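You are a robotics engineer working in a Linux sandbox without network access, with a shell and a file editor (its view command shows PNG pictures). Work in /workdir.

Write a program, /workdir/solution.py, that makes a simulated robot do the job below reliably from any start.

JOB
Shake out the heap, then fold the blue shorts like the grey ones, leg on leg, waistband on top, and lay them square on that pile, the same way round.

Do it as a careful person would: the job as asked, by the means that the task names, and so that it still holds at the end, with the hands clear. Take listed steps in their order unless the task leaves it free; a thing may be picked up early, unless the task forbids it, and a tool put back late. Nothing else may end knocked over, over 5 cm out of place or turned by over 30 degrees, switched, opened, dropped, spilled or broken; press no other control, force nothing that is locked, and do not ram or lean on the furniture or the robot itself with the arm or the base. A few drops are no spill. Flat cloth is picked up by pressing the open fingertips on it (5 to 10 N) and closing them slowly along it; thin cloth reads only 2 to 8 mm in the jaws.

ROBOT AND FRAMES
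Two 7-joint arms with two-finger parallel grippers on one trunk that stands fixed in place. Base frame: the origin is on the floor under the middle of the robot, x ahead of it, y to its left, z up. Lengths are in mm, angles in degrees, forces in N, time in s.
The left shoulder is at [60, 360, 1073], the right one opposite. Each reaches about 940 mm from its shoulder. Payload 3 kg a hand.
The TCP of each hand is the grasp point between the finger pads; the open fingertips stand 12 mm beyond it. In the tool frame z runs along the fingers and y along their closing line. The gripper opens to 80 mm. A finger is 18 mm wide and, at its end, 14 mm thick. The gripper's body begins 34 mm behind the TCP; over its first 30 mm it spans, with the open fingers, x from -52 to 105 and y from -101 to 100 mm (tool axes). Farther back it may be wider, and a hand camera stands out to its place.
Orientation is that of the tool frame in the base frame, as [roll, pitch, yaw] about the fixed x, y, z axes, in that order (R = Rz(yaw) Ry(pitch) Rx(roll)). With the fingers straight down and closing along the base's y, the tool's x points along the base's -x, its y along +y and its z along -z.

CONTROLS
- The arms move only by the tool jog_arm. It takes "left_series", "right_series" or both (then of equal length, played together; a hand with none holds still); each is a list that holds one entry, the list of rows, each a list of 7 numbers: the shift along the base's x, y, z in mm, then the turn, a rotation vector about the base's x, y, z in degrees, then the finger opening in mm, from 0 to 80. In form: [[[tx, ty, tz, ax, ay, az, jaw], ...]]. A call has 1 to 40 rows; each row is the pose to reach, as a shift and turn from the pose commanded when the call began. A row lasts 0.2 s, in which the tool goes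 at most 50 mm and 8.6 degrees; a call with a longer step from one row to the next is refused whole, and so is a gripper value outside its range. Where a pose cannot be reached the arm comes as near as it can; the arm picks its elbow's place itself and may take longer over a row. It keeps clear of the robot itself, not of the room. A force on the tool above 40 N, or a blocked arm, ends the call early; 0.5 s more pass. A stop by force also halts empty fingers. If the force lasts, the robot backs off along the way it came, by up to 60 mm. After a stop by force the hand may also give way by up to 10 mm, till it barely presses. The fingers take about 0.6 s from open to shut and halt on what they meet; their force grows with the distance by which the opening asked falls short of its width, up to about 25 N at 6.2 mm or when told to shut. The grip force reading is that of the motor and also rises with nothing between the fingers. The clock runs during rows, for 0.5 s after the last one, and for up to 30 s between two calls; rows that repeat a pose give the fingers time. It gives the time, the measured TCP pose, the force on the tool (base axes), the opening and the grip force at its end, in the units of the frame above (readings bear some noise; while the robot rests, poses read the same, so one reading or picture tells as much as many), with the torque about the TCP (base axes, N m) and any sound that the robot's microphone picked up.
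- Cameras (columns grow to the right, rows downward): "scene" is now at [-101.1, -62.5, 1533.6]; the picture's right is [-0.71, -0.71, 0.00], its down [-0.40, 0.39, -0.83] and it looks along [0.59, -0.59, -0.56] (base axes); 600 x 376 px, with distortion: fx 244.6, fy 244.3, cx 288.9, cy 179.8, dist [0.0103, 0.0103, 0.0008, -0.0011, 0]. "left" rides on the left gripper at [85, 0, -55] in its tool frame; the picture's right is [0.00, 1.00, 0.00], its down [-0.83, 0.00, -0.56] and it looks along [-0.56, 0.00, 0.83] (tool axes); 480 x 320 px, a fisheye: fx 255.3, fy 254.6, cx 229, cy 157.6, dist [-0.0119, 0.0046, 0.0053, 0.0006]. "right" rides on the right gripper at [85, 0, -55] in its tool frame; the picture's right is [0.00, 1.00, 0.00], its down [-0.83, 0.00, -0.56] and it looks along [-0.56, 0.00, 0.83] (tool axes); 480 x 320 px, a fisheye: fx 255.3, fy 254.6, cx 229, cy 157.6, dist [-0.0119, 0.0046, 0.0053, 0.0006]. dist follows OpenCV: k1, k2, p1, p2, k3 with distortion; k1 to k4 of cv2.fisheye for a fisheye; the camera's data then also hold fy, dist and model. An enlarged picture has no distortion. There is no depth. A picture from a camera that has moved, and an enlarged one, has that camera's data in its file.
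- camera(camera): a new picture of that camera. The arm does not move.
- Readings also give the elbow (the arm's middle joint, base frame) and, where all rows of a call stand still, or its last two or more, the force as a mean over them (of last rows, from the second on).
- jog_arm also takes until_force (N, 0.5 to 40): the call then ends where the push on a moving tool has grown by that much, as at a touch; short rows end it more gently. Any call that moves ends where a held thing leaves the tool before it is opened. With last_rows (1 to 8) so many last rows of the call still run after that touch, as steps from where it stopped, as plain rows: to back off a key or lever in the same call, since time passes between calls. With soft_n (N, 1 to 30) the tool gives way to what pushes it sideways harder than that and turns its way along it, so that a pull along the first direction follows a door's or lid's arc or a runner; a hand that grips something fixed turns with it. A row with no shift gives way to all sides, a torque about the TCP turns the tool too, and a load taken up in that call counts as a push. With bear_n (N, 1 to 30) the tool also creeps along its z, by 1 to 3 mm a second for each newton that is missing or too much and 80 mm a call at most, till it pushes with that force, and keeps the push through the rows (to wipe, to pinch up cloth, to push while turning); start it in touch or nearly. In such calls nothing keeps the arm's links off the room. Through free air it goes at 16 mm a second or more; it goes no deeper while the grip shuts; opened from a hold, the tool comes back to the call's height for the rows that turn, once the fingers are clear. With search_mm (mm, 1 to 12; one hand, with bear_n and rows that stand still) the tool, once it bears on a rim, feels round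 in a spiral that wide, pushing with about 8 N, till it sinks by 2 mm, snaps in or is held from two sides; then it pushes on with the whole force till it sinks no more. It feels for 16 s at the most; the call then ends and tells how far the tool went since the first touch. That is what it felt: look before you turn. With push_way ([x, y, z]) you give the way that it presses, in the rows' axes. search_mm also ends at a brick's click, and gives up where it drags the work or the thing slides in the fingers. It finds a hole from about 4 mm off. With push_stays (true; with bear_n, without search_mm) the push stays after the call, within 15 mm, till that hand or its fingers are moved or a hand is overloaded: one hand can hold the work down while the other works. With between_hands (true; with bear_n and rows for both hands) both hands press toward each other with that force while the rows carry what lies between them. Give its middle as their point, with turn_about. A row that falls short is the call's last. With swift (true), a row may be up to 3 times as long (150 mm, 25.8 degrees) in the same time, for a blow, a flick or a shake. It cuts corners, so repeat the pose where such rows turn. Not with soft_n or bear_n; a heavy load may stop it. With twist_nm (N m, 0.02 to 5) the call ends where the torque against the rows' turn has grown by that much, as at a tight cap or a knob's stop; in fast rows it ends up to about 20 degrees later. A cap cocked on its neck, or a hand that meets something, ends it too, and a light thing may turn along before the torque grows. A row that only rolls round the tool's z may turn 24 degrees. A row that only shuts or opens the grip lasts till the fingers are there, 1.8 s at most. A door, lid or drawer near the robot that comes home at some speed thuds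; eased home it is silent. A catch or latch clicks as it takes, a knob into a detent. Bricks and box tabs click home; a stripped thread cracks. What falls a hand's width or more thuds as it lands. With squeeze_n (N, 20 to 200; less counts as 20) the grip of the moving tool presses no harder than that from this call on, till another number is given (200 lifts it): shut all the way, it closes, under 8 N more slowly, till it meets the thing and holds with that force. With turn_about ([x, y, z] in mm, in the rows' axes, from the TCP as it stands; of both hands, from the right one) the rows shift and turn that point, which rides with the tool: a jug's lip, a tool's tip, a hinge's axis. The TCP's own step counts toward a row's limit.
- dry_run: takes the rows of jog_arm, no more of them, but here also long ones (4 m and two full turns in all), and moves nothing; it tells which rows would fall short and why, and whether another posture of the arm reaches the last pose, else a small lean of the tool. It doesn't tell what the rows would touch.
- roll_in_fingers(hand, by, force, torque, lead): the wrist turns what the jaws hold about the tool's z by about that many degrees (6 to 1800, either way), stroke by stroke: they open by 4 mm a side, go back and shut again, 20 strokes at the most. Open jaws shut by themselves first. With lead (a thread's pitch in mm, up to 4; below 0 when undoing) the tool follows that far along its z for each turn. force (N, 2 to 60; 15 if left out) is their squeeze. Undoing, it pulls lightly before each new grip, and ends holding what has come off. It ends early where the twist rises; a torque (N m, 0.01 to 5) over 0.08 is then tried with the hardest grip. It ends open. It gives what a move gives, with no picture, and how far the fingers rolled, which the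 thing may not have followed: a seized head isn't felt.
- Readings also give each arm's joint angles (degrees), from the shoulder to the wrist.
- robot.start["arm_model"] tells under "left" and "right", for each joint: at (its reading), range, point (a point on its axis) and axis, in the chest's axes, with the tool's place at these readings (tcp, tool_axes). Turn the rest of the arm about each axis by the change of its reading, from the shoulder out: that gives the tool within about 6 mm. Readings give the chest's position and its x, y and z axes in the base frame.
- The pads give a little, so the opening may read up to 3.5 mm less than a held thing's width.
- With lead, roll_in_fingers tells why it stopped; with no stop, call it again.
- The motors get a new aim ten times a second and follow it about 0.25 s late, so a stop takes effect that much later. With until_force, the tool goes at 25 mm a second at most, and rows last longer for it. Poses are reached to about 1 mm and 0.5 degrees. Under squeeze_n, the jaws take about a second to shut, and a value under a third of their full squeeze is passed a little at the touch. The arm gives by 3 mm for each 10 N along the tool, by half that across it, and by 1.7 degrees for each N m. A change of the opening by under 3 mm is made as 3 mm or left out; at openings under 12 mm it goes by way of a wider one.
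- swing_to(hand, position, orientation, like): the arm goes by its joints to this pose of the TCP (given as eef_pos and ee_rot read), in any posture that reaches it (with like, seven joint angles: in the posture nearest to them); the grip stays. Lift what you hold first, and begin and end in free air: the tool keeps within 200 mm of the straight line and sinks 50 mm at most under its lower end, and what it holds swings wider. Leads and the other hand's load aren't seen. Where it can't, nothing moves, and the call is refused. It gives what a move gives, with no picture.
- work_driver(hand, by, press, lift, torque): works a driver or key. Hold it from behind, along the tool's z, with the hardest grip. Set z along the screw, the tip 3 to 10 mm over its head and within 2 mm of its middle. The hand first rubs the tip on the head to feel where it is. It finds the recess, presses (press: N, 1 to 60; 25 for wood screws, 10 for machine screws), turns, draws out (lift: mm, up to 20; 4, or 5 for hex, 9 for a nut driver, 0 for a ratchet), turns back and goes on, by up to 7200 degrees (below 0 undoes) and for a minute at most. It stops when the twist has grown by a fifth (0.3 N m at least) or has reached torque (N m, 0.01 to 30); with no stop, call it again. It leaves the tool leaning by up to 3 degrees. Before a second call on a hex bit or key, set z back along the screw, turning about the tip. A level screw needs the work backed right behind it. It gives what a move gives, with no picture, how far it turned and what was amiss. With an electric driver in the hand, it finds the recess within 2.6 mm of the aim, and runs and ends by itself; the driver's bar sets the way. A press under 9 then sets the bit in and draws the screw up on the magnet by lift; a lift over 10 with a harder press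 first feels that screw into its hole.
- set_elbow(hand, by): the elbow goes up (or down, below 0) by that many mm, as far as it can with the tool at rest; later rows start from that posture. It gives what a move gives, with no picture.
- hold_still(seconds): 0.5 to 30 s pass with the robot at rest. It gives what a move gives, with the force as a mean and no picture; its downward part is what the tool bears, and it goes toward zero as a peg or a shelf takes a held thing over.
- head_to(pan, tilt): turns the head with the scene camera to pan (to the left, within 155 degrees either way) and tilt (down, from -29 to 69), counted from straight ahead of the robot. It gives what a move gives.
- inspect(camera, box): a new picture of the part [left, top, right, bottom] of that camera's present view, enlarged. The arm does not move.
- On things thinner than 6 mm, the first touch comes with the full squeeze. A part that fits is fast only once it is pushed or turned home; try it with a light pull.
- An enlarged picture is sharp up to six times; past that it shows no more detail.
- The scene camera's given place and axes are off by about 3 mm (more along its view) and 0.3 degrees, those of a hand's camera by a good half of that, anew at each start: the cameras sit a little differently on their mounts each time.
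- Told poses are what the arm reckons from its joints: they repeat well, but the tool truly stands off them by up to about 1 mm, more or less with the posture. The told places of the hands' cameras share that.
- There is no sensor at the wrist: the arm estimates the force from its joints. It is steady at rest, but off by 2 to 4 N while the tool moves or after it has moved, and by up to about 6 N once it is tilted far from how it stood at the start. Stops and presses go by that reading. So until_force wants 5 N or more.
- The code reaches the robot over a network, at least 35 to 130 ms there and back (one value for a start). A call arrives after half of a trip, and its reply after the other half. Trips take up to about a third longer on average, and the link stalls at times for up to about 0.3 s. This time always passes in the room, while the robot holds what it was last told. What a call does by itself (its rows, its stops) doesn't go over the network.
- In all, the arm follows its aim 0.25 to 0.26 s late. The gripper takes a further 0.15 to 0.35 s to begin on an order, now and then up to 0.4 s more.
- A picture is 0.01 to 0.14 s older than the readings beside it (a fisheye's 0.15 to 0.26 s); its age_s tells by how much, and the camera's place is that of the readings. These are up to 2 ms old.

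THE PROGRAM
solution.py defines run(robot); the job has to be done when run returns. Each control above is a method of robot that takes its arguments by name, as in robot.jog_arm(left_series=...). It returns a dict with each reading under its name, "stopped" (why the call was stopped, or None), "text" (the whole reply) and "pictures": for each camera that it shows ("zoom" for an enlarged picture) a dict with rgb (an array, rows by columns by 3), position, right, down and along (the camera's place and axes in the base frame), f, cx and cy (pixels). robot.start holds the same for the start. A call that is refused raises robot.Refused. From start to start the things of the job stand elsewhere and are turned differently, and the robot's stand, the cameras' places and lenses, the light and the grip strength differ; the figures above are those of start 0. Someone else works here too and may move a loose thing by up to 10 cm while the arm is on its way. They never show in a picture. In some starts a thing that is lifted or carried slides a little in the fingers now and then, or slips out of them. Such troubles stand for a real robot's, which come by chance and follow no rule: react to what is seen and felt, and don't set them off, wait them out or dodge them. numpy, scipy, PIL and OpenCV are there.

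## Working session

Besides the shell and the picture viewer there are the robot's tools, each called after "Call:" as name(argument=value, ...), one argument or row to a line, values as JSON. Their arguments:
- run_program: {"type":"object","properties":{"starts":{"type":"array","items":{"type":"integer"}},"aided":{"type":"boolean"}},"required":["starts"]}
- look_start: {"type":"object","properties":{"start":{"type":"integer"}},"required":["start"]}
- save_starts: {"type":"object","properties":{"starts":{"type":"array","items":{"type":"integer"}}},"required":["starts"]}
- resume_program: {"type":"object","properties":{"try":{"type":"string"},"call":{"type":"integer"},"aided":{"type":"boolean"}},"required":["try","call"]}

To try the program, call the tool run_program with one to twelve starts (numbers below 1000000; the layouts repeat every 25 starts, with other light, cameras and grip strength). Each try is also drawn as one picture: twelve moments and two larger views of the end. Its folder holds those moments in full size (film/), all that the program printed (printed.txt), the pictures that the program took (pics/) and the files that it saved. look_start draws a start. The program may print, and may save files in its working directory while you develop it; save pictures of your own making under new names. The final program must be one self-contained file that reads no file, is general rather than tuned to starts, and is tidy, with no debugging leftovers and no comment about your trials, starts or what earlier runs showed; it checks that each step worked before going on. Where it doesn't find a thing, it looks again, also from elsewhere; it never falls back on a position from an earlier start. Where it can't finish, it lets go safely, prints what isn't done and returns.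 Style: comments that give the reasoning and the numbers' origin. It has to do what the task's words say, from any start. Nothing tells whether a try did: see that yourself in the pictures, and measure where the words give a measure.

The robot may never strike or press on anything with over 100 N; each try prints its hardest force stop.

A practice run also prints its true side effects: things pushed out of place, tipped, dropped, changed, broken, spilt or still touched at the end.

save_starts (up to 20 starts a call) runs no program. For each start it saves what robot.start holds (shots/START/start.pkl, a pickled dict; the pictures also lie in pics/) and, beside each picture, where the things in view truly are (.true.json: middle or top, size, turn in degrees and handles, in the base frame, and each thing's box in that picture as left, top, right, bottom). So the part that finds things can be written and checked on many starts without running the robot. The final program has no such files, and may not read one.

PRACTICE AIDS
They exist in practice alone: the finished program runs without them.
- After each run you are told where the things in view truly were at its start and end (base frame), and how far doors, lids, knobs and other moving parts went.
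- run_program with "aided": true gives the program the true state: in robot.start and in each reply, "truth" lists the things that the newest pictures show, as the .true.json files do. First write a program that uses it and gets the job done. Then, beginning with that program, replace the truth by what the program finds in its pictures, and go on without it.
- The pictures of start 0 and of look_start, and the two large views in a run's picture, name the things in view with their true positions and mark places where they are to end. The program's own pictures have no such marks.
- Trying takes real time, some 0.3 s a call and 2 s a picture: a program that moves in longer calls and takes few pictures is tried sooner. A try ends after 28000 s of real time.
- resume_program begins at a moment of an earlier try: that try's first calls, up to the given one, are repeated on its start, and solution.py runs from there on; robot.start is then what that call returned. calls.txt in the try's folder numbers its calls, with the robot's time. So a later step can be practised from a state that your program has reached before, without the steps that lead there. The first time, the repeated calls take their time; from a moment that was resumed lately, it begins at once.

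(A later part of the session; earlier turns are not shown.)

```bash
cd /workdir; ls runs | tail -15; for s in 12 14 17 22; do echo == $s; grep ">> " runs/021_start$s/log.txt; done; wc -l dev/main.py
```

```text
020_start7
020_start8
020_start9
021_start12
021_start13
021_start14
021_start15
021_start16
021_start17
021_start18
021_start19
021_start20
021_start21
021_start22
021_start23
== 12
>> variant 12 {'TILT': 9, 'SKEW': 0}
>> hanging from one hand: 510 mm long
>> hanging from one hand: 690 mm long
>> two corners held: 574 mm apart, hanging 282 mm deep, 231 mm wide at the bottom, lowest -82 mm off the middle
>> hanging from one hand: 705 mm long
>> hanging from one hand: 702 mm long
>> two corners held: 604 mm apart, hanging 312 mm deep, 246 mm wide at the bottom, lowest 112 mm off the middle
>> hanging from one hand: 705 mm long
>> STOP slow
== 14
>> variant 14 {'TILT': 9, 'SKEW': 12}
>> hanging from one hand: 535 mm long
>> hanging from one hand: 639 mm long
>> two corners held: 547 mm apart, hanging 300 mm deep, 444 mm wide at the bottom, lowest -6 mm off the middle
>> hanging from one hand: 675 mm long
>> hanging from one hand: 663 mm long
>> two corners held: 610 mm apart, hanging 330 mm deep, 456 mm wide at the bottom, lowest 13 mm off the middle
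>> hanging from one hand: 636 mm long
>> STOP slow
== 17
>> variant 17 {'TILT': 13, 'SKEW': 0}
>> hanging from one hand: 535 mm long
>> hanging from one hand: 705 mm long
>> two corners held: 495 mm apart, hanging 423 mm deep, 87 mm wide at the bottom, lowest -1 mm off the middle
>> hanging from one hand: 654 mm long
>> hanging from one hand: 660 mm long
>> STOP slow
== 22
>> variant 22 {'TILT': 9, 'SKEW': 12}
>> hanging from one hand: 534 mm long
>> hanging from one hand: 654 mm long
>> two corners held: 588 mm apart, hanging 258 mm deep, 312 mm wide at the bottom, lowest -54 mm off the middle
>> hanging from one hand: 705 mm long
>> hanging from one hand: 705 mm long
>> two corners held: 656 mm apart, hanging 342 mm deep, 369 mm wide at the bottom, lowest -13 mm off the middle
>> STOP slow
704 dev/main.py
```

```bash
cd /workdir; sed -n 1,420p dev/main.py
```

```text
"""Shake out the blue shorts, fold them like the grey ones and lay them on that pile."""
import cv2
import numpy as np
from scipy import ndimage as ndi
from scipy.interpolate import CubicHermiteSpline
from scipy.optimize import minimize
from scipy.spatial import cKDTree
from scipy.spatial.transform import Rotation as Rot, Slerp

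LEFT, RIGHT = HANDS = ('left', 'right')
SHOULDER = {LEFT: np.array([60, 360, 1073.]), RIGHT: np.array([60, -360, 1073.])}
OUTWARD = {LEFT: 1, RIGHT: -1}
PARK = {LEFT: [480, 280, 1000, -90, 0, 0], RIGHT: [480, -600, 1000, 90, 0, 0]}
WRIST_NEAR, WRIST_FAR = 262, 694

TABLE = 745.
TABLE_X, TABLE_Y = (405, 1185), (-1075, 100)
PILE_TOP = TABLE + 32
OUTLINE = np.array([(-131, 140), (131, 140), (131, -44), (69, -65), (66, -140), (-95, -140), (-131, -122)], float)

SEAM_DROP = 78
TILT = 12
SKEW = 0
FOLD_HEADING = 30
ATTEMPTS = 5


class Trouble(Exception):
    """A step did not work; the text says how that showed."""


# ---------------------------------------------------------------- geometry

def unit(v):
    return np.asarray(v, float) / np.linalg.norm(v)


def bearing(v):
    return float(np.degrees(np.arctan2(v[1], v[0])))


def along(angle):
    return np.array([np.cos(np.radians(angle)), np.sin(np.radians(angle))])


def axes(angle):
    return np.array([along(angle), along(angle + 90)])


def wrap(angle, period=360.):
    return (angle + period / 2) % period - period / 2


def frame(angles):
    a = np.atleast_2d(angles).astype(float)
    return (Rot.from_euler('z', a[:, :1], degrees=True) * Rot.from_euler('y', 180, degrees=True)
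            * Rot.from_euler('XY', a[:, 1:] * [1, -1], degrees=True))


def wrist_distance(hand, place, fingers):
    centre = place - 207 * fingers - SHOULDER[hand]
    ahead = (centre * fingers).sum(-1)
    return np.hypot(ahead, np.linalg.norm(centre - ahead[..., None] * fingers, axis=-1) - 88)


def reachable_turns(hand, poses):
    turns, places = frame(poses[:, 3:]), poses[:, :3]
    fingers = turns.apply([0, 0, 1])
    out = (places - SHOULDER[hand]) * [1, 1, 0]
    axis = np.cross(out / np.linalg.norm(out, axis=1)[:, None], [0, 0, 1])
    way = np.where(wrist_distance(hand, places, fingers) < WRIST_NEAR, -1, 1)
    lean = (way[:, None] * np.radians(np.arange(0, 70, .25)))[..., None]
    leaned = (fingers[:, None] * np.cos(lean) + np.cross(axis, fingers)[:, None] * np.sin(lean)
              + (axis * (axis * fingers).sum(1)[:, None])[:, None] * (1 - np.cos(lean)))
    reach = wrist_distance(hand, places[:, None], leaned)
    lack = np.maximum(reach - WRIST_FAR, WRIST_NEAR - reach).clip(0) + 25 * abs(lean[..., 0]) * (reach > WRIST_FAR)
    return Rot.from_rotvec(axis * lean[np.arange(len(poses)), lack.argmin(1)]) * turns


def side_lean(hand, spot, yaw, tip, least=0):
    place = np.array([*spot, TABLE + 14])
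    sides = np.arange(least, 22.) if least or along(yaw) @ (place - SHOULDER[hand])[:2] > 0 else -np.arange(38.)
    fingers = frame(np.c_[np.full_like(sides, yaw), np.full_like(sides, tip), sides]).apply([0, 0, 1])
    reach = wrist_distance(hand, place, fingers)
    if reach.min() > WRIST_FAR + 12:
        raise Trouble(f'the cloth at {np.round(spot)} is out of the {hand} hand\'s reach')
    return sides[np.maximum(reach, WRIST_FAR - 2).argmin()]


# ---------------------------------------------------------------- arms

class Arms:
    def __init__(self, robot):
        self.robot, self.state = robot, robot.start
        self.jaw = {h: 0. if self.width(h) < 15 else min(80., round(self.width(h))) for h in HANDS}
        self.angles = {h: np.array([wrap(bearing(-self.turn(h).apply([1, 0, 0])) + 45 * OUTWARD[h])
                                    - 45 * OUTWARD[h], 0, 0]) for h in HANDS}

    def place(self, hand):
        return np.array(self.state[hand + '_eef_pos'], float)

    def turn(self, hand):
        return Rot.from_euler('xyz', self.state[hand + '_ee_rot'], degrees=True)

    def width(self, hand):
        return self.state[hand + '_width']

    def holds(self, hand):
        return self.jaw[hand] == 0 and self.width(hand) > .8

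    def span(self):
        return float(np.linalg.norm(self.place(LEFT) - self.place(RIGHT)))

    def check_hold(self, hands):
        for hand in hands:
            if not self.holds(hand):
                raise Trouble(f'the {hand} hand has lost the cloth')

    def play(self, tracks, **options):
        series = {}
        for hand, (places, turns, jaws) in tracks.items():
            rows = np.c_[places - self.place(hand), (turns * self.turn(hand).inv()).as_rotvec(degrees=True), jaws]
            series[hand + '_series'] = [rows.tolist()]
            self.jaw[hand] = jaws[-1]
        self.state = self.robot.jog_arm(**series, **options)
        return self.state['stopped']

    def shift(self, offsets, jaws=None, **options):
        return self.play({h: (self.place(h) + np.array(o, float), Rot.concatenate([self.turn(h)] * len(o)),
                              np.full(len(o), self.jaw[h]) if jaws is None else np.array(jaws, float))
                          for h, o in offsets.items()}, **options)

    def go(self, ways, speed=45., jaw=None):
        fine = {}
        for hand, way in ways.items():
            knots = [np.r_[self.place(hand), self.angles[hand]]]
            for point in [way] if np.isscalar(way[0]) else way:
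                knots.append(np.r_[point, knots[-1][len(point):]])
            t = np.linspace(0, len(knots) - 1, 20 * len(knots) - 19)
            poses = np.stack([np.interp(t, np.arange(len(knots)), c) for c in np.transpose(knots)], 1)
            turns = reachable_turns(hand, poses)
            start_error = (self.turn(hand) * turns[0].inv()).as_rotvec()
            fine[hand] = poses, Rot.from_rotvec(np.outer((1 - t).clip(0), start_error)) * turns
        needs = [np.maximum(np.linalg.norm(np.diff(poses[:, :3], axis=0), axis=1) / speed,
                            np.degrees((turns[1:] * turns[:-1].inv()).magnitude()) / 8.2)
                 for poses, turns in fine.values()]
        clock = np.r_[0, np.cumsum(np.max(needs, 0) + 1e-6)]
        count = int(np.ceil(clock[-1]))
        steps = np.r_[.35, .7, np.ones(count - 2), .7, .35] if count > 2 else np.ones(count)
        times = np.minimum(np.cumsum(steps) / steps.sum() * clock[-1], clock[-1])
        for first in range(0, len(times), 39):
            part = times[max(first - 1, 0):first + 39]
            poses = {h: np.stack([np.interp(part, clock, c) for c in fine[h][0].T], 1) for h in fine}
            stopped = self.play({h: (poses[h][:, :3], Slerp(clock, fine[h][1])(part),
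                                     np.full(len(part), float(self.jaw[h] if jaw is None else jaw))) for h in fine})
            for hand in fine:
                self.angles[hand] = poses[hand][-1, 3:]
            if stopped:
                raise Trouble(stopped[:90])
            for hand in fine:
                if np.linalg.norm(poses[hand][-1, :3] - self.place(hand)) > 15:
                    raise Trouble(f'the {hand} arm fell short of {poses[hand][-1].round()}')

    def both(self, points, middle=None, span=None, speed=45.):
        middle = (self.place(LEFT)[1] + self.place(RIGHT)[1]) / 2 if middle is None else middle
        span = self.span() if span is None else span
        self.go({h: [[x, middle + OUTWARD[h] * span / 2, TABLE + z] for x, z in points] for h in HANDS}, speed)
        self.check_hold(HANDS)

    def park(self, hands=HANDS):
        self.go({h: [[*self.place(h)[:2], max(self.place(h)[2], TABLE + 130)], PARK[h]] for h in hands}, jaw=80)

    def fingertip_height(self, hand):
        half = self.width(hand) / 2 + 14
        corners = self.turn(hand).apply([[x, y, 12] for x in (-9, 9) for y in (-half, half)])
        return self.place(hand)[2] + corners[:, 2].min() - TABLE

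    def pinch(self, hand, press):
        opening = self.jaw[hand]
        for _ in range(3):
            self.shift({hand: [[0, 0, -4 * i] for i in range(1, 17)]}, until_force=5)
            touch = self.place(hand)[2]
            if self.fingertip_height(hand) < 1.2 and not self.angles[hand][1]:
                relief = .6 + .3 * max(self.state[hand + '_contact_force'][2], 0)
                stopped = self.shift({hand: [[0, 0, relief]] * 4}, [opening, 0, 0, 0], squeeze_n=30)
            else:
                stopped = self.shift({hand: [[0, 0, 0]] * 4}, [opening, 0, 0, 0], squeeze_n=30,
                                     bear_n=press, push_way=[0, 0, -1])
            if not stopped:
                break
            if self.width(hand) < 25:
                self.shift({hand: [[0, 0, 1]] * 2}, [0, 0], squeeze_n=30)
                break
            self.shift({hand: [[0, 0, max(2, touch + 10 - self.place(hand)[2])]]}, [opening])
        return self.holds(hand)

    def take(self, grips, opening, press, ground=TABLE):
        """grips[hand] = (spot, yaw, tip, least side lean)"""
        ways = {}
        for hand, (spot, yaw, tip, least) in grips.items():
            angles = [yaw, tip, side_lean(hand, spot, yaw, tip, least)]
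            ways[hand] = [[*self.place(hand)[:2], max(self.place(hand)[2], ground + 100)],
                          [*spot, ground + 110, *angles], [*spot, ground + 36, *angles]]
        self.go(ways, jaw=opening)
        return [hand for hand in grips if not self.pinch(hand, press)]

    def release(self, hands, opening=80, away=(0, 0, 100)):
        self.shift({h: [[0, 0, 0]] for h in hands}, [opening])
        self.go({h: self.place(h) + away for h in hands})

    def shake(self, hands, way=(.5, 0, .85)):
        self.go({h: self.place(h) + np.multiply(way, 40) for h in hands})
        offsets = [np.multiply(way, a) for a in (0, -80, -80, 0, 0, -80, -80, -40, -40)]
        self.shift({h: offsets for h in hands}, swift=True)
        self.check_hold(hands)

    def tighten(self, most, ease):
        self.shift({h: [[0, OUTWARD[h] * 5 * i, 0] for i in range(1, most // 10 + 1)] for h in HANDS}, until_force=6)
        taut = self.span()
        self.check_hold(HANDS)
        self.shift({h: [[0, -OUTWARD[h] * ease, 0]] for h in HANDS})
        return taut

    def hold_up(self, x, middle, height, span):
        gap = (self.place(LEFT) - self.place(RIGHT))[:2]
        span = min(span, np.linalg.norm(gap) - 10)
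        self.go({h: [[*(self.place(h)[:2] - OUTWARD[h] * .03 * gap), max(self.place(h)[2], TABLE + 130)],
                     [x, middle + OUTWARD[h] * span / 2, TABLE + height,
                      self.angles[h][0] + wrap(90 - bearing(gap)), 0, max(self.angles[h][2], 0)]] for h in HANDS})
        self.check_hold(HANDS)


# ---------------------------------------------------------------- eyes

def project(picture, points):
    offset = np.asarray(points, float) - picture['position']
    x, y, z = (offset @ np.array(picture[k]) for k in ('right', 'down', 'along'))
    k = picture.get('dist')
    if picture.get('model') == 'fisheye':
        radius = np.hypot(x, y) + 1e-9
        angle = np.arctan2(radius, z)
        scale = angle * np.polyval([*k[::-1], 1], angle ** 2) / radius
        u, v = x * scale, y * scale
    else:
        u, v = x / np.maximum(z, 1e-3), y / np.maximum(z, 1e-3)
        if k is not None and len(k) == 5:
            r2 = u * u + v * v
            gain = np.polyval([k[4], k[1], k[0], 1], r2)
            u, v = (u * gain + 2 * k[2] * u * v + k[3] * (r2 + 2 * u * u),
                    v * gain + k[2] * (r2 + 2 * v * v) + 2 * k[3] * u * v)
    return np.stack([picture['f'] * u + picture['cx'], picture.get('fy', picture['f']) * v + picture['cy']], -1)


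def blueness(picture, points):
    pixels = np.clip(project(picture, points), -1e4, 1e4).astype(np.float32)
    rgb = cv2.GaussianBlur(picture['rgb'].astype(np.float32), (0, 0), .8) + 3
    return cv2.remap(np.log(rgb[..., 2] / rgb[..., 0]), pixels[..., 0], pixels[..., 1], cv2.INTER_LINEAR,
                     borderValue=np.nan)


def plane(xs, ys, z, step=2.):
    x, y = np.meshgrid(np.arange(*xs, step), np.arange(*ys, step), indexing='ij')
    return np.stack([x, y, np.full_like(x, z)], -1)


def largest(mask):
    labels, count = ndi.label(ndi.binary_opening(mask))
    if not count:
        return labels > 0
    return ndi.binary_fill_holes(labels == 1 + np.bincount(labels.ravel())[1:].argmax())


def tip_of(points, way, inset):
    reach = points @ way
    tip = points[reach > reach.max() - 6].mean(0)
    inward = unit(points[np.linalg.norm(points - tip, axis=1) < 60].mean(0) - tip)
    return tip + inset * inward, bearing(-inward)


def far_corners(points):
    heading = 0.
    for depth in 120, 70, 70:
        ahead = points @ along(heading)
        far = points[ahead > ahead.max() - depth]
        left, right = (far[(far @ along(heading + turn)).argmax()] for turn in (35, -35))
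        heading = np.clip(wrap(bearing(left - right) - 90), -35, 35)
    return left, right


def outline_contrast(score, corner, step, pose):
    edges = np.roll(OUTLINE, -1, 0) - OUTLINE
    total = 0.
    for start, edge in zip(OUTLINE, edges):
        normal = unit([edge[1], -edge[0]])
        line = start + np.arange(2, np.linalg.norm(edge), 4)[:, None] * unit(edge)
        for depth in np.arange(-11, 12, 2):
            cells = ((line + depth * normal) @ axes(pose[2]) + pose[:2] - corner) / step
            total += np.sign(depth) * ndi.map_coordinates(score, cells.T, order=1).sum()
    return total / (6 * np.linalg.norm(edges, axis=1).sum() / 4)


def fit_outline(score, grid, headings):
    """Pose (x, y, heading) of the folded outline in a map that is 1 on the garment and 0 beside it."""
    corner, step = grid[0, 0, :2], grid[1, 0, 0] - grid[0, 0, 0]
    coarse, best = score[::2, ::2].astype(np.float32), (-np.inf,)
    half = int(215 / step / 2)
    for heading in headings:
        shape = np.zeros((2 * half + 1,) * 2, np.uint8)
        cv2.fillPoly(shape, [np.round((OUTLINE @ axes(heading))[:, ::-1] / step / 2 + half).astype(np.int32)], 1)
        rim = ndi.binary_dilation(shape, iterations=5) & ~shape.astype(bool)
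        match = cv2.filter2D(coarse, -1, shape / shape.sum() - rim / rim.sum(), borderType=cv2.BORDER_CONSTANT)
        cell = np.unravel_index(match.argmax(), match.shape)
        best = max(best, (match[cell], *(corner + 2 * step * np.array(cell)), heading))
    start = np.array(best[1:])
    fine = minimize(lambda pose: -outline_contrast(score, corner, step, pose), start, method='Nelder-Mead',
                    options=dict(initial_simplex=np.vstack([start, start + np.diag([5, 5, 2])]), xatol=.2, fatol=1e-3))
    return fine.x, -fine.fun


class Eyes:
    def __init__(self, robot, arms):
        self.robot, self.arms = robot, arms
        self.scene = robot.start['pictures'].get('scene')
        self.grey = {}

    def turn_head(self, pan, tilt=42):
        self.arms.state = self.robot.head_to(pan=pan, tilt=tilt)
        self.scene = self.robot.camera(camera='scene')['pictures']['scene']
        if 'scene' not in self.grey:
            colour = blueness(self.scene, plane(TABLE_X, TABLE_Y, TABLE, 4))
            wood = np.nanpercentile(colour, 30)
            self.grey['scene'] = np.median(colour[(colour > wood + .45) & (colour < wood + .9)])

    def zoom(self, points):
        pixels = project(self.scene, points.reshape(-1, 3))
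        box = np.clip([pixels.min(0), pixels.max(0)], 0, self.scene['rgb'].shape[1::-1])
        return self.robot.inspect(camera='scene', box=box.astype(int).ravel().tolist())['pictures']['zoom']

    def blue(self, grid):
        mask = largest(blueness(self.zoom(grid), grid) > self.grey['scene'] + .22)
        if mask.sum() < 500:
            raise Trouble('the blue shorts are not in view')
        return mask

    def on_table(self, height=3, xs=(TABLE_X[0] + 2, 1000), ys=(-650, 160)):
        grid = plane(xs, ys, TABLE + height)
        return grid[self.blue(grid)][:, :2]

    def hanging(self, top, across, half_width):
        """Outline of cloth that hangs from the point top: rows of (offset along across, drop)."""
        drop, offset = np.meshgrid(np.arange(0, top[2] - TABLE + 60, 3), np.arange(-half_width, half_width, 3.),
                                   indexing='ij')
        mask = self.blue(top + offset[..., None] * [*across, 0] - drop[..., None] * [0, 0, 1])
        return np.c_[offset[mask], drop[mask]]

    def from_above(self, spot, height):
        yaw = bearing(spot - SHOULDER[RIGHT][:2]) + 180
        camera = frame([yaw, 0, -24]).apply([85, 0, -55])[0]
        lifted = [*self.arms.place(RIGHT)[:2], max(self.arms.place(RIGHT)[2], TABLE + 150)]
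        self.arms.go({RIGHT: [lifted, [*(np.r_[spot, TABLE + 440] - camera), yaw, 0, -24]]}, jaw=80)
        picture = self.robot.camera(camera=RIGHT)['pictures'][RIGHT]
        grid = plane((max(spot[0] - 300, TABLE_X[0] - 20), spot[0] + 300), (spot[1] - 330, spot[1] + 330), height)
        return grid, blueness(picture, grid)

    def pile(self):
        for spot in np.array([[620., -740], [620, -450], [800, -700]]):
            for _ in range(3):
                grid, colour = self.from_above(spot, PILE_TOP)
                wood = np.nanpercentile(colour, 30)
                colour = np.nan_to_num(colour, nan=wood) - wood
                score = np.clip(colour / .55, 0, 1) * (ndi.uniform_filter(colour > 1.05, 25, float) < .8)
                pose, contrast = fit_outline(score, grid, range(-180, 180, 4))
                if contrast < .3:
                    break
                if np.linalg.norm(pose[:2] - spot) < 60:
                    self.grey[RIGHT] = wood + np.median(colour[np.linalg.norm(grid[..., :2] - pose[:2], axis=-1) < 90])
                    print(f'pile at {pose.round(1)}, contrast {contrast:.2f}')
                    return pose
                spot = pose[:2]
        raise Trouble('the grey pile is not to be seen')

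    def blue_from_above(self, spot, height):
        grid, colour = self.from_above(np.array(spot, float), height)
        mask = largest(colour > self.grey.get(RIGHT, np.nanpercentile(colour, 30) + .65) + .22)
        if mask.sum() < 500:
            raise Trouble('the blue shorts are not in view')
        return grid, mask

    def search(self):
        try:
            spots = [self.on_table(25, (TABLE_X[0] + 2, 1100), (-700, 160)).mean(0)]
        except Trouble:
            spots = []
        for spot in spots + [(620, -760), (620, -300)]:
            try:
                return self.blue_from_above(spot, TABLE + 25)
            except Trouble:
                continue
        raise Trouble('the blue shorts are nowhere on the table')

    def folded(self, expected, height):
        grid, mask = self.blue_from_above(expected[:2], height)
        pose, _ = fit_outline(mask.astype(float), grid, expected[2] + np.arange(-32, 33, 4))
        return pose, grid[mask][:, :2]


# ---------------------------------------------------------------- shaking out

def take_tip(arms, eyes, hand, way):
    for inset in 25, 40, 55:
        spot, yaw = tip_of(eyes.on_table(), np.array(way), inset)
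        usual = 0 if way[0] else -90 * OUTWARD[hand]
        if not arms.take({hand: (spot, usual + wrap(yaw - usual, 180), 0, 0)}, 70, 6):
            return
        arms.release([hand], away=(0, 0, 150))
    raise Trouble('a corner of the shorts could not be pinched')


def take_heap(arms, eyes, untouched):
    for grasp in untouched, False, False, False:
```

```bash
cd /workdir; sed -n 420,710p dev/main.py
```

```text
    for grasp in untouched, False, False, False:
        arms.go({LEFT: PARK[LEFT], RIGHT: [*PARK[RIGHT][:3], 0, 0, 0]}, jaw=80)
        grid, mask = eyes.search()
        if grasp:
            spot = (grid[mask][:, :2].min(0) + grid[mask][:, :2].max(0)) / 2
            arms.go({RIGHT: [*spot, TABLE + 155, 0, 0, 0]})
            arms.go({RIGHT: [*spot, TABLE + 65]}, 25)
            arms.shift({RIGHT: [[0, 0, 0]]}, [0], squeeze_n=30)
        else:
            depth = ndi.distance_transform_edt(mask & (grid[..., 0] > TABLE_X[0]) & (grid[..., 1] < TABLE_Y[1]))
            arms.take({RIGHT: (grid[depth == depth.max()][0, :2], 0, 0, 0)}, 80, 8, PILE_TOP)
        if arms.holds(RIGHT):
            return
        arms.release([RIGHT])
    raise Trouble('the heap could not be gripped')


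def hang_and_trail(arms, eyes, height):
    arms.go({RIGHT: [arms.place(RIGHT) + [0, 0, 150], [590, -80, TABLE + height, 90, 0, 0]]})
    arms.shake([RIGHT], (0, 0, 1))
    top = arms.place(RIGHT)
    across = along(bearing(top - eyes.scene['position']) + 90)
    length = min(eyes.hanging(top, across, 250)[:, 1].max(), height)
    print(f'hanging from one hand: {length:.0f} mm long')
    arms.go({RIGHT: [[570, 50, TABLE + min(length + 20, height)], [570, 50, TABLE + length - 50],
                     [570, -530, TABLE + min(240, .4 * length)]]}, 35)
    return length


def hold_by_hems(arms, eyes, ease):
    for _ in range(3):
        arms.hold_up(*((480, -210, 475) if ease < 10 else (520, -200, 505)), 470)
        taut = arms.tighten(260, ease)
        arms.shake(HANDS)
        offset, drop = eyes.hanging((arms.place(LEFT) + arms.place(RIGHT)) / 2, (0, 1), 400).T
        bottom, aside = np.ptp(offset[drop > drop.max() - 100]), offset[drop > drop.max() - 20].mean()
        print(f'two corners held: {taut:.0f} mm apart, hanging {drop.max():.0f} mm deep, '
              f'{bottom:.0f} mm wide at the bottom, lowest {aside:.0f} mm off the middle')
        if taut < 525 or drop.max() < 380:
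            break
        if bottom > 245 or abs(aside) < 60:
            return taut
        arms.both([(410, 470), (440, 420), (820, 55)], 80 - arms.span() / 2, speed=35)
        hand = LEFT if aside > 0 else RIGHT
        arms.release([hand])
        take_tip(arms, eyes, hand, (-1, 0))
        ease = 45
    return None


def find_hems(arms, eyes):
    hang_and_trail(arms, eyes, 535)
    for _ in range(6):
        arms.go({RIGHT: [570, -450, TABLE + 70]}, 35)
        arms.release([RIGHT], away=(0, 0, 120))
        take_tip(arms, eyes, RIGHT, (0, 1))
        if hang_and_trail(arms, eyes, 705) > 560:
            take_tip(arms, eyes, LEFT, (0, 1))
            taut = hold_by_hems(arms, eyes, 5)
            if taut:
                return taut
            let_go_left(arms)
            hang_and_trail(arms, eyes, 705)
    raise Trouble('the two hems could not be found')


def let_go_left(arms):
    arms.both([(540, 540)], -100, min(arms.span(), 320))
    arms.release([LEFT], away=(0, 100, 0))
    arms.park([LEFT])


def edge_grips(left, right, inset, aside=(18, 18)):
    across = unit(left - right)
    heading = wrap(bearing(across) - 90)
    return {hand: (corner - inset * along(heading) - OUTWARD[hand] * side * across,
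                   heading - 90 * OUTWARD[hand], 4 * OUTWARD[hand], 0)
            for hand, corner, side in zip(HANDS, (left, right), aside)}


def take_far_corners(arms, eyes, least_width, height=3):
    for deeper in 0, 10, 20:
        points = eyes.on_table(height)
        left, right = far_corners(points)
        width = np.linalg.norm(left - right)
        bulge = ((points - left) @ along(bearing(left - right) - 90)).max()
        print(f'far corners {left} {right}: {width:.0f} mm apart, edge bulges {bulge:.0f} mm')
        if width < least_width:
            raise Trouble(f'the far edge is only {width:.0f} mm wide')
        if not arms.take(edge_grips(left, right, 20 + deeper), 70, 10):
            return width, bulge
        arms.release(HANDS)
        arms.park()
    raise Trouble('the corners could not be pinched')


def lay_down_and_take_far_end(arms, eyes, middle, span, least_width):
    arms.both([(765, 480), (700, 405), (545, 315), (430, 205), (470, 130), (545, 55)], middle, span, 35)
    arms.release(HANDS)
    arms.park()
    return take_far_corners(arms, eyes, least_width)


def shake_out(arms, eyes):
    taut = find_hems(arms, eyes)
    for _ in range(3):
        width, bulge = lay_down_and_take_far_end(arms, eyes, 110 - (taut - 90) / 2, taut - 90, 220)
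        arms.hold_up(480, -190, 525, 300)
        taut = arms.tighten(90, 3)
        arms.shake(HANDS)
        print(f'waistband held: {taut:.0f} mm between the hands')
        if 340 < width < 400 and 315 < taut < 365 and bulge < 25:
            return
        lay_down_and_take_far_end(arms, eyes, -190, None, 380)
        taut = hold_by_hems(arms, eyes, 45)
        if not taut:
            break
    raise Trouble('the waistband does not come out straight')


# ---------------------------------------------------------------- folding

def fold_leg_on_leg(arms, eyes):
    arms.both([(800, 480), (770, 390), (600, 310), (375, 120), (355, 45)], -190, speed=35)
    arms.both([(335, 200), (320, 310)], -125, speed=35)
    arms.both([(395, 285), (460, 242), (548, 168), (618, 78), (645, 28)], speed=30)
    arms.release(HANDS, 50, (20, 0, 90))
    for deeper in 0, 10, 20:
        arms.park()
        points = eyes.on_table(5)
        left, right = far_corners(points[points[:, 0] > points[:, 0].max() - 45])
        width, across = np.linalg.norm(left - right), unit(left - right)
        heading = wrap(bearing(across) - 90)
        print(f'waistband lies {width:.0f} mm wide at {left} {right}')
        if not 340 < width < 390:
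            raise Trouble(f'the waistband lies {width:.0f} mm wide')
        ahead, aside = axes(heading) @ (points - (left + right) / 2).T
        reach = aside[abs(ahead + SEAM_DROP) < 6].max() - 13 - deeper
        middle = (left + right) / 2 - SEAM_DROP * along(heading)
        if not arms.take({RIGHT: (middle + reach * across, heading, 0, 0)}, 50, 6):
            break
        arms.release([RIGHT])
    else:
        raise Trouble('the side seam could not be pinched')
    arc = [[*(middle + (11 + (reach - 11) * np.cos(t)) * across - 70 * np.sin(t) * along(heading)), TABLE + 36 + 115 * np.sin(t),
            heading, -20 * t / np.pi, 0] for t in np.linspace(0, np.pi, 9)]
    arms.go({RIGHT: arc}, 30)
    arms.check_hold([RIGHT])
    arms.release([RIGHT], 40, (*(-55 * across), -6))
    arms.park([RIGHT])
    return np.r_[right, heading]


def uncover_band(arms, eyes, corner):
    ahead, aside = axes(corner[2]) @ (eyes.on_table(5) - corner[:2]).T
    edge = ahead[abs(aside - 250) < 8].max(initial=-np.inf)
    print(f'upper leg ends {-edge:.0f} mm short of the waistband')
    if edge > -90:
        grip, goal = corner[:2] + [[edge - 18, 250], [-160, 220]] @ axes(corner[2])
        if not arms.take({LEFT: (grip, corner[2] - 90, 4, 0)}, 60, 8):
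            arms.go({LEFT: [[*(.7 * grip + .3 * goal), TABLE + 55], [*goal, TABLE + 45]]}, 30)
        arms.release([LEFT], 50, (-20, 0, 90))
        arms.park([LEFT])


def take_folded_band(arms, eyes, corner):
    for deeper in 0, 8, 16:
        points = eyes.on_table(8)
        aside = (points - corner[:2]) @ along(corner[2] + 90)
        fold, ends = far_corners(points[(aside > -18) & (aside < 205)])
        width = np.linalg.norm(fold - ends)
        print(f'folded waistband: {width:.0f} mm wide at {fold} {ends}')
        if not 150 < width < 215:
            raise Trouble(f'the folded waistband is {width:.0f} mm wide')
        grips = edge_grips(fold, ends, 22 + deeper, (18, 24))
        if not any(arms.take({hand: (*grips[hand][:3], 17)}, opening, 10) or arms.width(hand) < 4
                   for hand, opening in ((RIGHT, 76), (LEFT, 70))):
            return
        arms.release(HANDS, 60)
        arms.park()
    raise Trouble('the folded waistband could not be pinched')


def fold_across(arms, eyes):
    end = np.array([725, -30.])

    def carry(points, span, speed=45, heading=FOLD_HEADING):
        ways = {hand: [] for hand in HANDS}
        for ahead, height, tilt in points:
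            cos, sin = along(tilt)
            for hand in HANDS:
                x, y, z = [ahead, -height * sin - SKEW * tilt / TILT, height] + OUTWARD[hand] * span / 2 * np.array([sin * cos, cos * cos, sin])
                ways[hand].append([*(end + [x, y] @ axes(heading)), TABLE + z, heading - 90 * OUTWARD[hand] - tilt, 0, 17])
        arms.go(ways, speed)
        arms.check_hold(HANDS)

    arms.go({h: arms.place(h) + [-30, 0, 115] for h in HANDS})
    span = np.linalg.norm((arms.place(LEFT) - arms.place(RIGHT))[:2]) - 4
    arms.go({h: [520, -110 + OUTWARD[h] * span / 2, TABLE + 525, -90 * OUTWARD[h], 0, 17] for h in HANDS})
    span = arms.tighten(40, 3) - 6
    print(f'folded waistband held: {span:.0f} mm between the hands')
    carry([(-180, 525, TILT)], span)
    arms.shake(HANDS, (*(.5 * along(FOLD_HEADING)), .85))
    carry([(70, 505, TILT)], span)
    eyes.hanging((arms.place(LEFT) + arms.place(RIGHT)) / 2, along(FOLD_HEADING + 90), 300)
    carry([(70, 440, TILT), (30, 380, .85 * TILT), (-130, 300, .3 * TILT), (-335, 250, 0)], span, 30)
    carry([(-245, 230, 0), (-180, 205, 0), (-95, 145, 0), (-25, 70, 0), (0, 28, 0)], span, 25)
    arms.release(HANDS, 50, (*(20 * along(FOLD_HEADING)), 90))
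    arms.park([LEFT])
    return np.r_[end + [-105, -35] @ axes(FOLD_HEADING), FOLD_HEADING]


def overhang(points, pose):
    local = (points - pose[:2]) @ axes(pose[2]).T
    low, high = np.percentile(local, [.1, 99.9], axis=0)
    return np.array([OUTLINE.min(0) - low, high - OUTLINE.max(0)])


def check_neat(points, pose, most):
    out = overhang(points, pose)
    inner = np.array([(u, v) for u in range(-110, 111, 10) for v in range(-110, 121, 10) if u < 45 or v > -25])
    bare = (cKDTree(points).query(pose[:2] + inner @ axes(pose[2]))[0] > 4).sum()
    text = f'edges out by {out.ravel().round()} mm (near, right, far, left), {bare} cm2 bare'
    print(text)
    if abs(out.sum(0)).max() > 24 or abs(out).max() > most or bare > 6:
        raise Trouble('the shorts do not lie neatly: ' + text)


def drag_onto_pile(arms, eyes, expected):
    pile = eyes.pile()
    pose, points = eyes.folded(expected, TABLE + 10)
    pose[:2] += np.diff(overhang(points, pose), axis=0)[0] / 2 @ axes(pose[2])
    print(f'folded shorts at {pose.round(1)}')
    check_neat(points, pose, 13)
    local = (points - pose[:2]) @ axes(pose[2]).T
    aside = local[local[:, 0] < local[:, 0].min() + 40, 1].min() + 32
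    grip = np.array([local[abs(local[:, 1] - aside) < 8, 0].min() + 22, aside])
    if arms.take({RIGHT: (pose[:2] + grip @ axes(pose[2]), pose[2] + 90, 7, 0)}, 80, 10, TABLE + 10):
        raise Trouble('the folded shorts could not be pinched')
    arm = grip - [-20, 17]
    hitch = np.linalg.norm(arm) + 10300 / np.linalg.norm(arm)
    first, last = pose[2] + bearing(arm), pile[2] + bearing(arm) - 1
    goal = pile[:2] + (grip + [0, -5]) @ axes(pile[2])
    ends = [arms.place(RIGHT)[:2] - hitch * along(first), goal - (hitch + 70) * along(last)]
    length = np.linalg.norm(ends[1] - ends[0])
    curve = CubicHermiteSpline([0, 1], ends, [length * along(first), length * along(last)])
    way = []
    for t in np.linspace(0, 1, 17):
        turn = wrap(bearing(curve(t, 1)) - first)
        way.append([*(curve(t) + hitch * along(first + turn)), TABLE + 62, pose[2] + 90 + turn, 20, 0])
    arms.go({RIGHT: way + [[*goal, PILE_TOP + 28]]}, 20)
    arms.check_hold([RIGHT])
    arms.release([RIGHT], 60, (*(25 * along(last)), 110))
    pose, points = eyes.folded(pile, PILE_TOP + 8)
    print(f'on the pile: off by {(pose - pile).round(1)}, edges out by {overhang(points, pile).ravel().round()}')
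    check_neat(points, pile, 20)


def put_down(arms):
    if all(arms.holds(h) for h in HANDS):
        arms.shift({LEFT: [[0, 0, 0]]}, [80])
    for hand in sorted(HANDS, key=arms.holds):
        if arms.holds(hand):
            arms.go({hand: [arms.place(hand) + [0, 0, 100], [560, -100, TABLE + 680, -90 * OUTWARD[hand], 0, 0],
                            [640, -140, TABLE + 500], [640, -200, TABLE + 110]]})
            arms.release([hand])
        arms.park([hand])


def run(robot):
    arms = Arms(robot)
    eyes = Eyes(robot, arms)
    eyes.turn_head(-15)
    for attempt in range(ATTEMPTS):
        try:
            take_heap(arms, eyes, attempt == 0)
            shake_out(arms, eyes)
            corner = fold_leg_on_leg(arms, eyes)
            uncover_band(arms, eyes, corner)
            take_folded_band(arms, eyes, corner)
            drag_onto_pile(arms, eyes, fold_across(arms, eyes))
            return
        except (Trouble, robot.Refused) as trouble:
            print('trouble:', trouble)
            put_down(arms)
```

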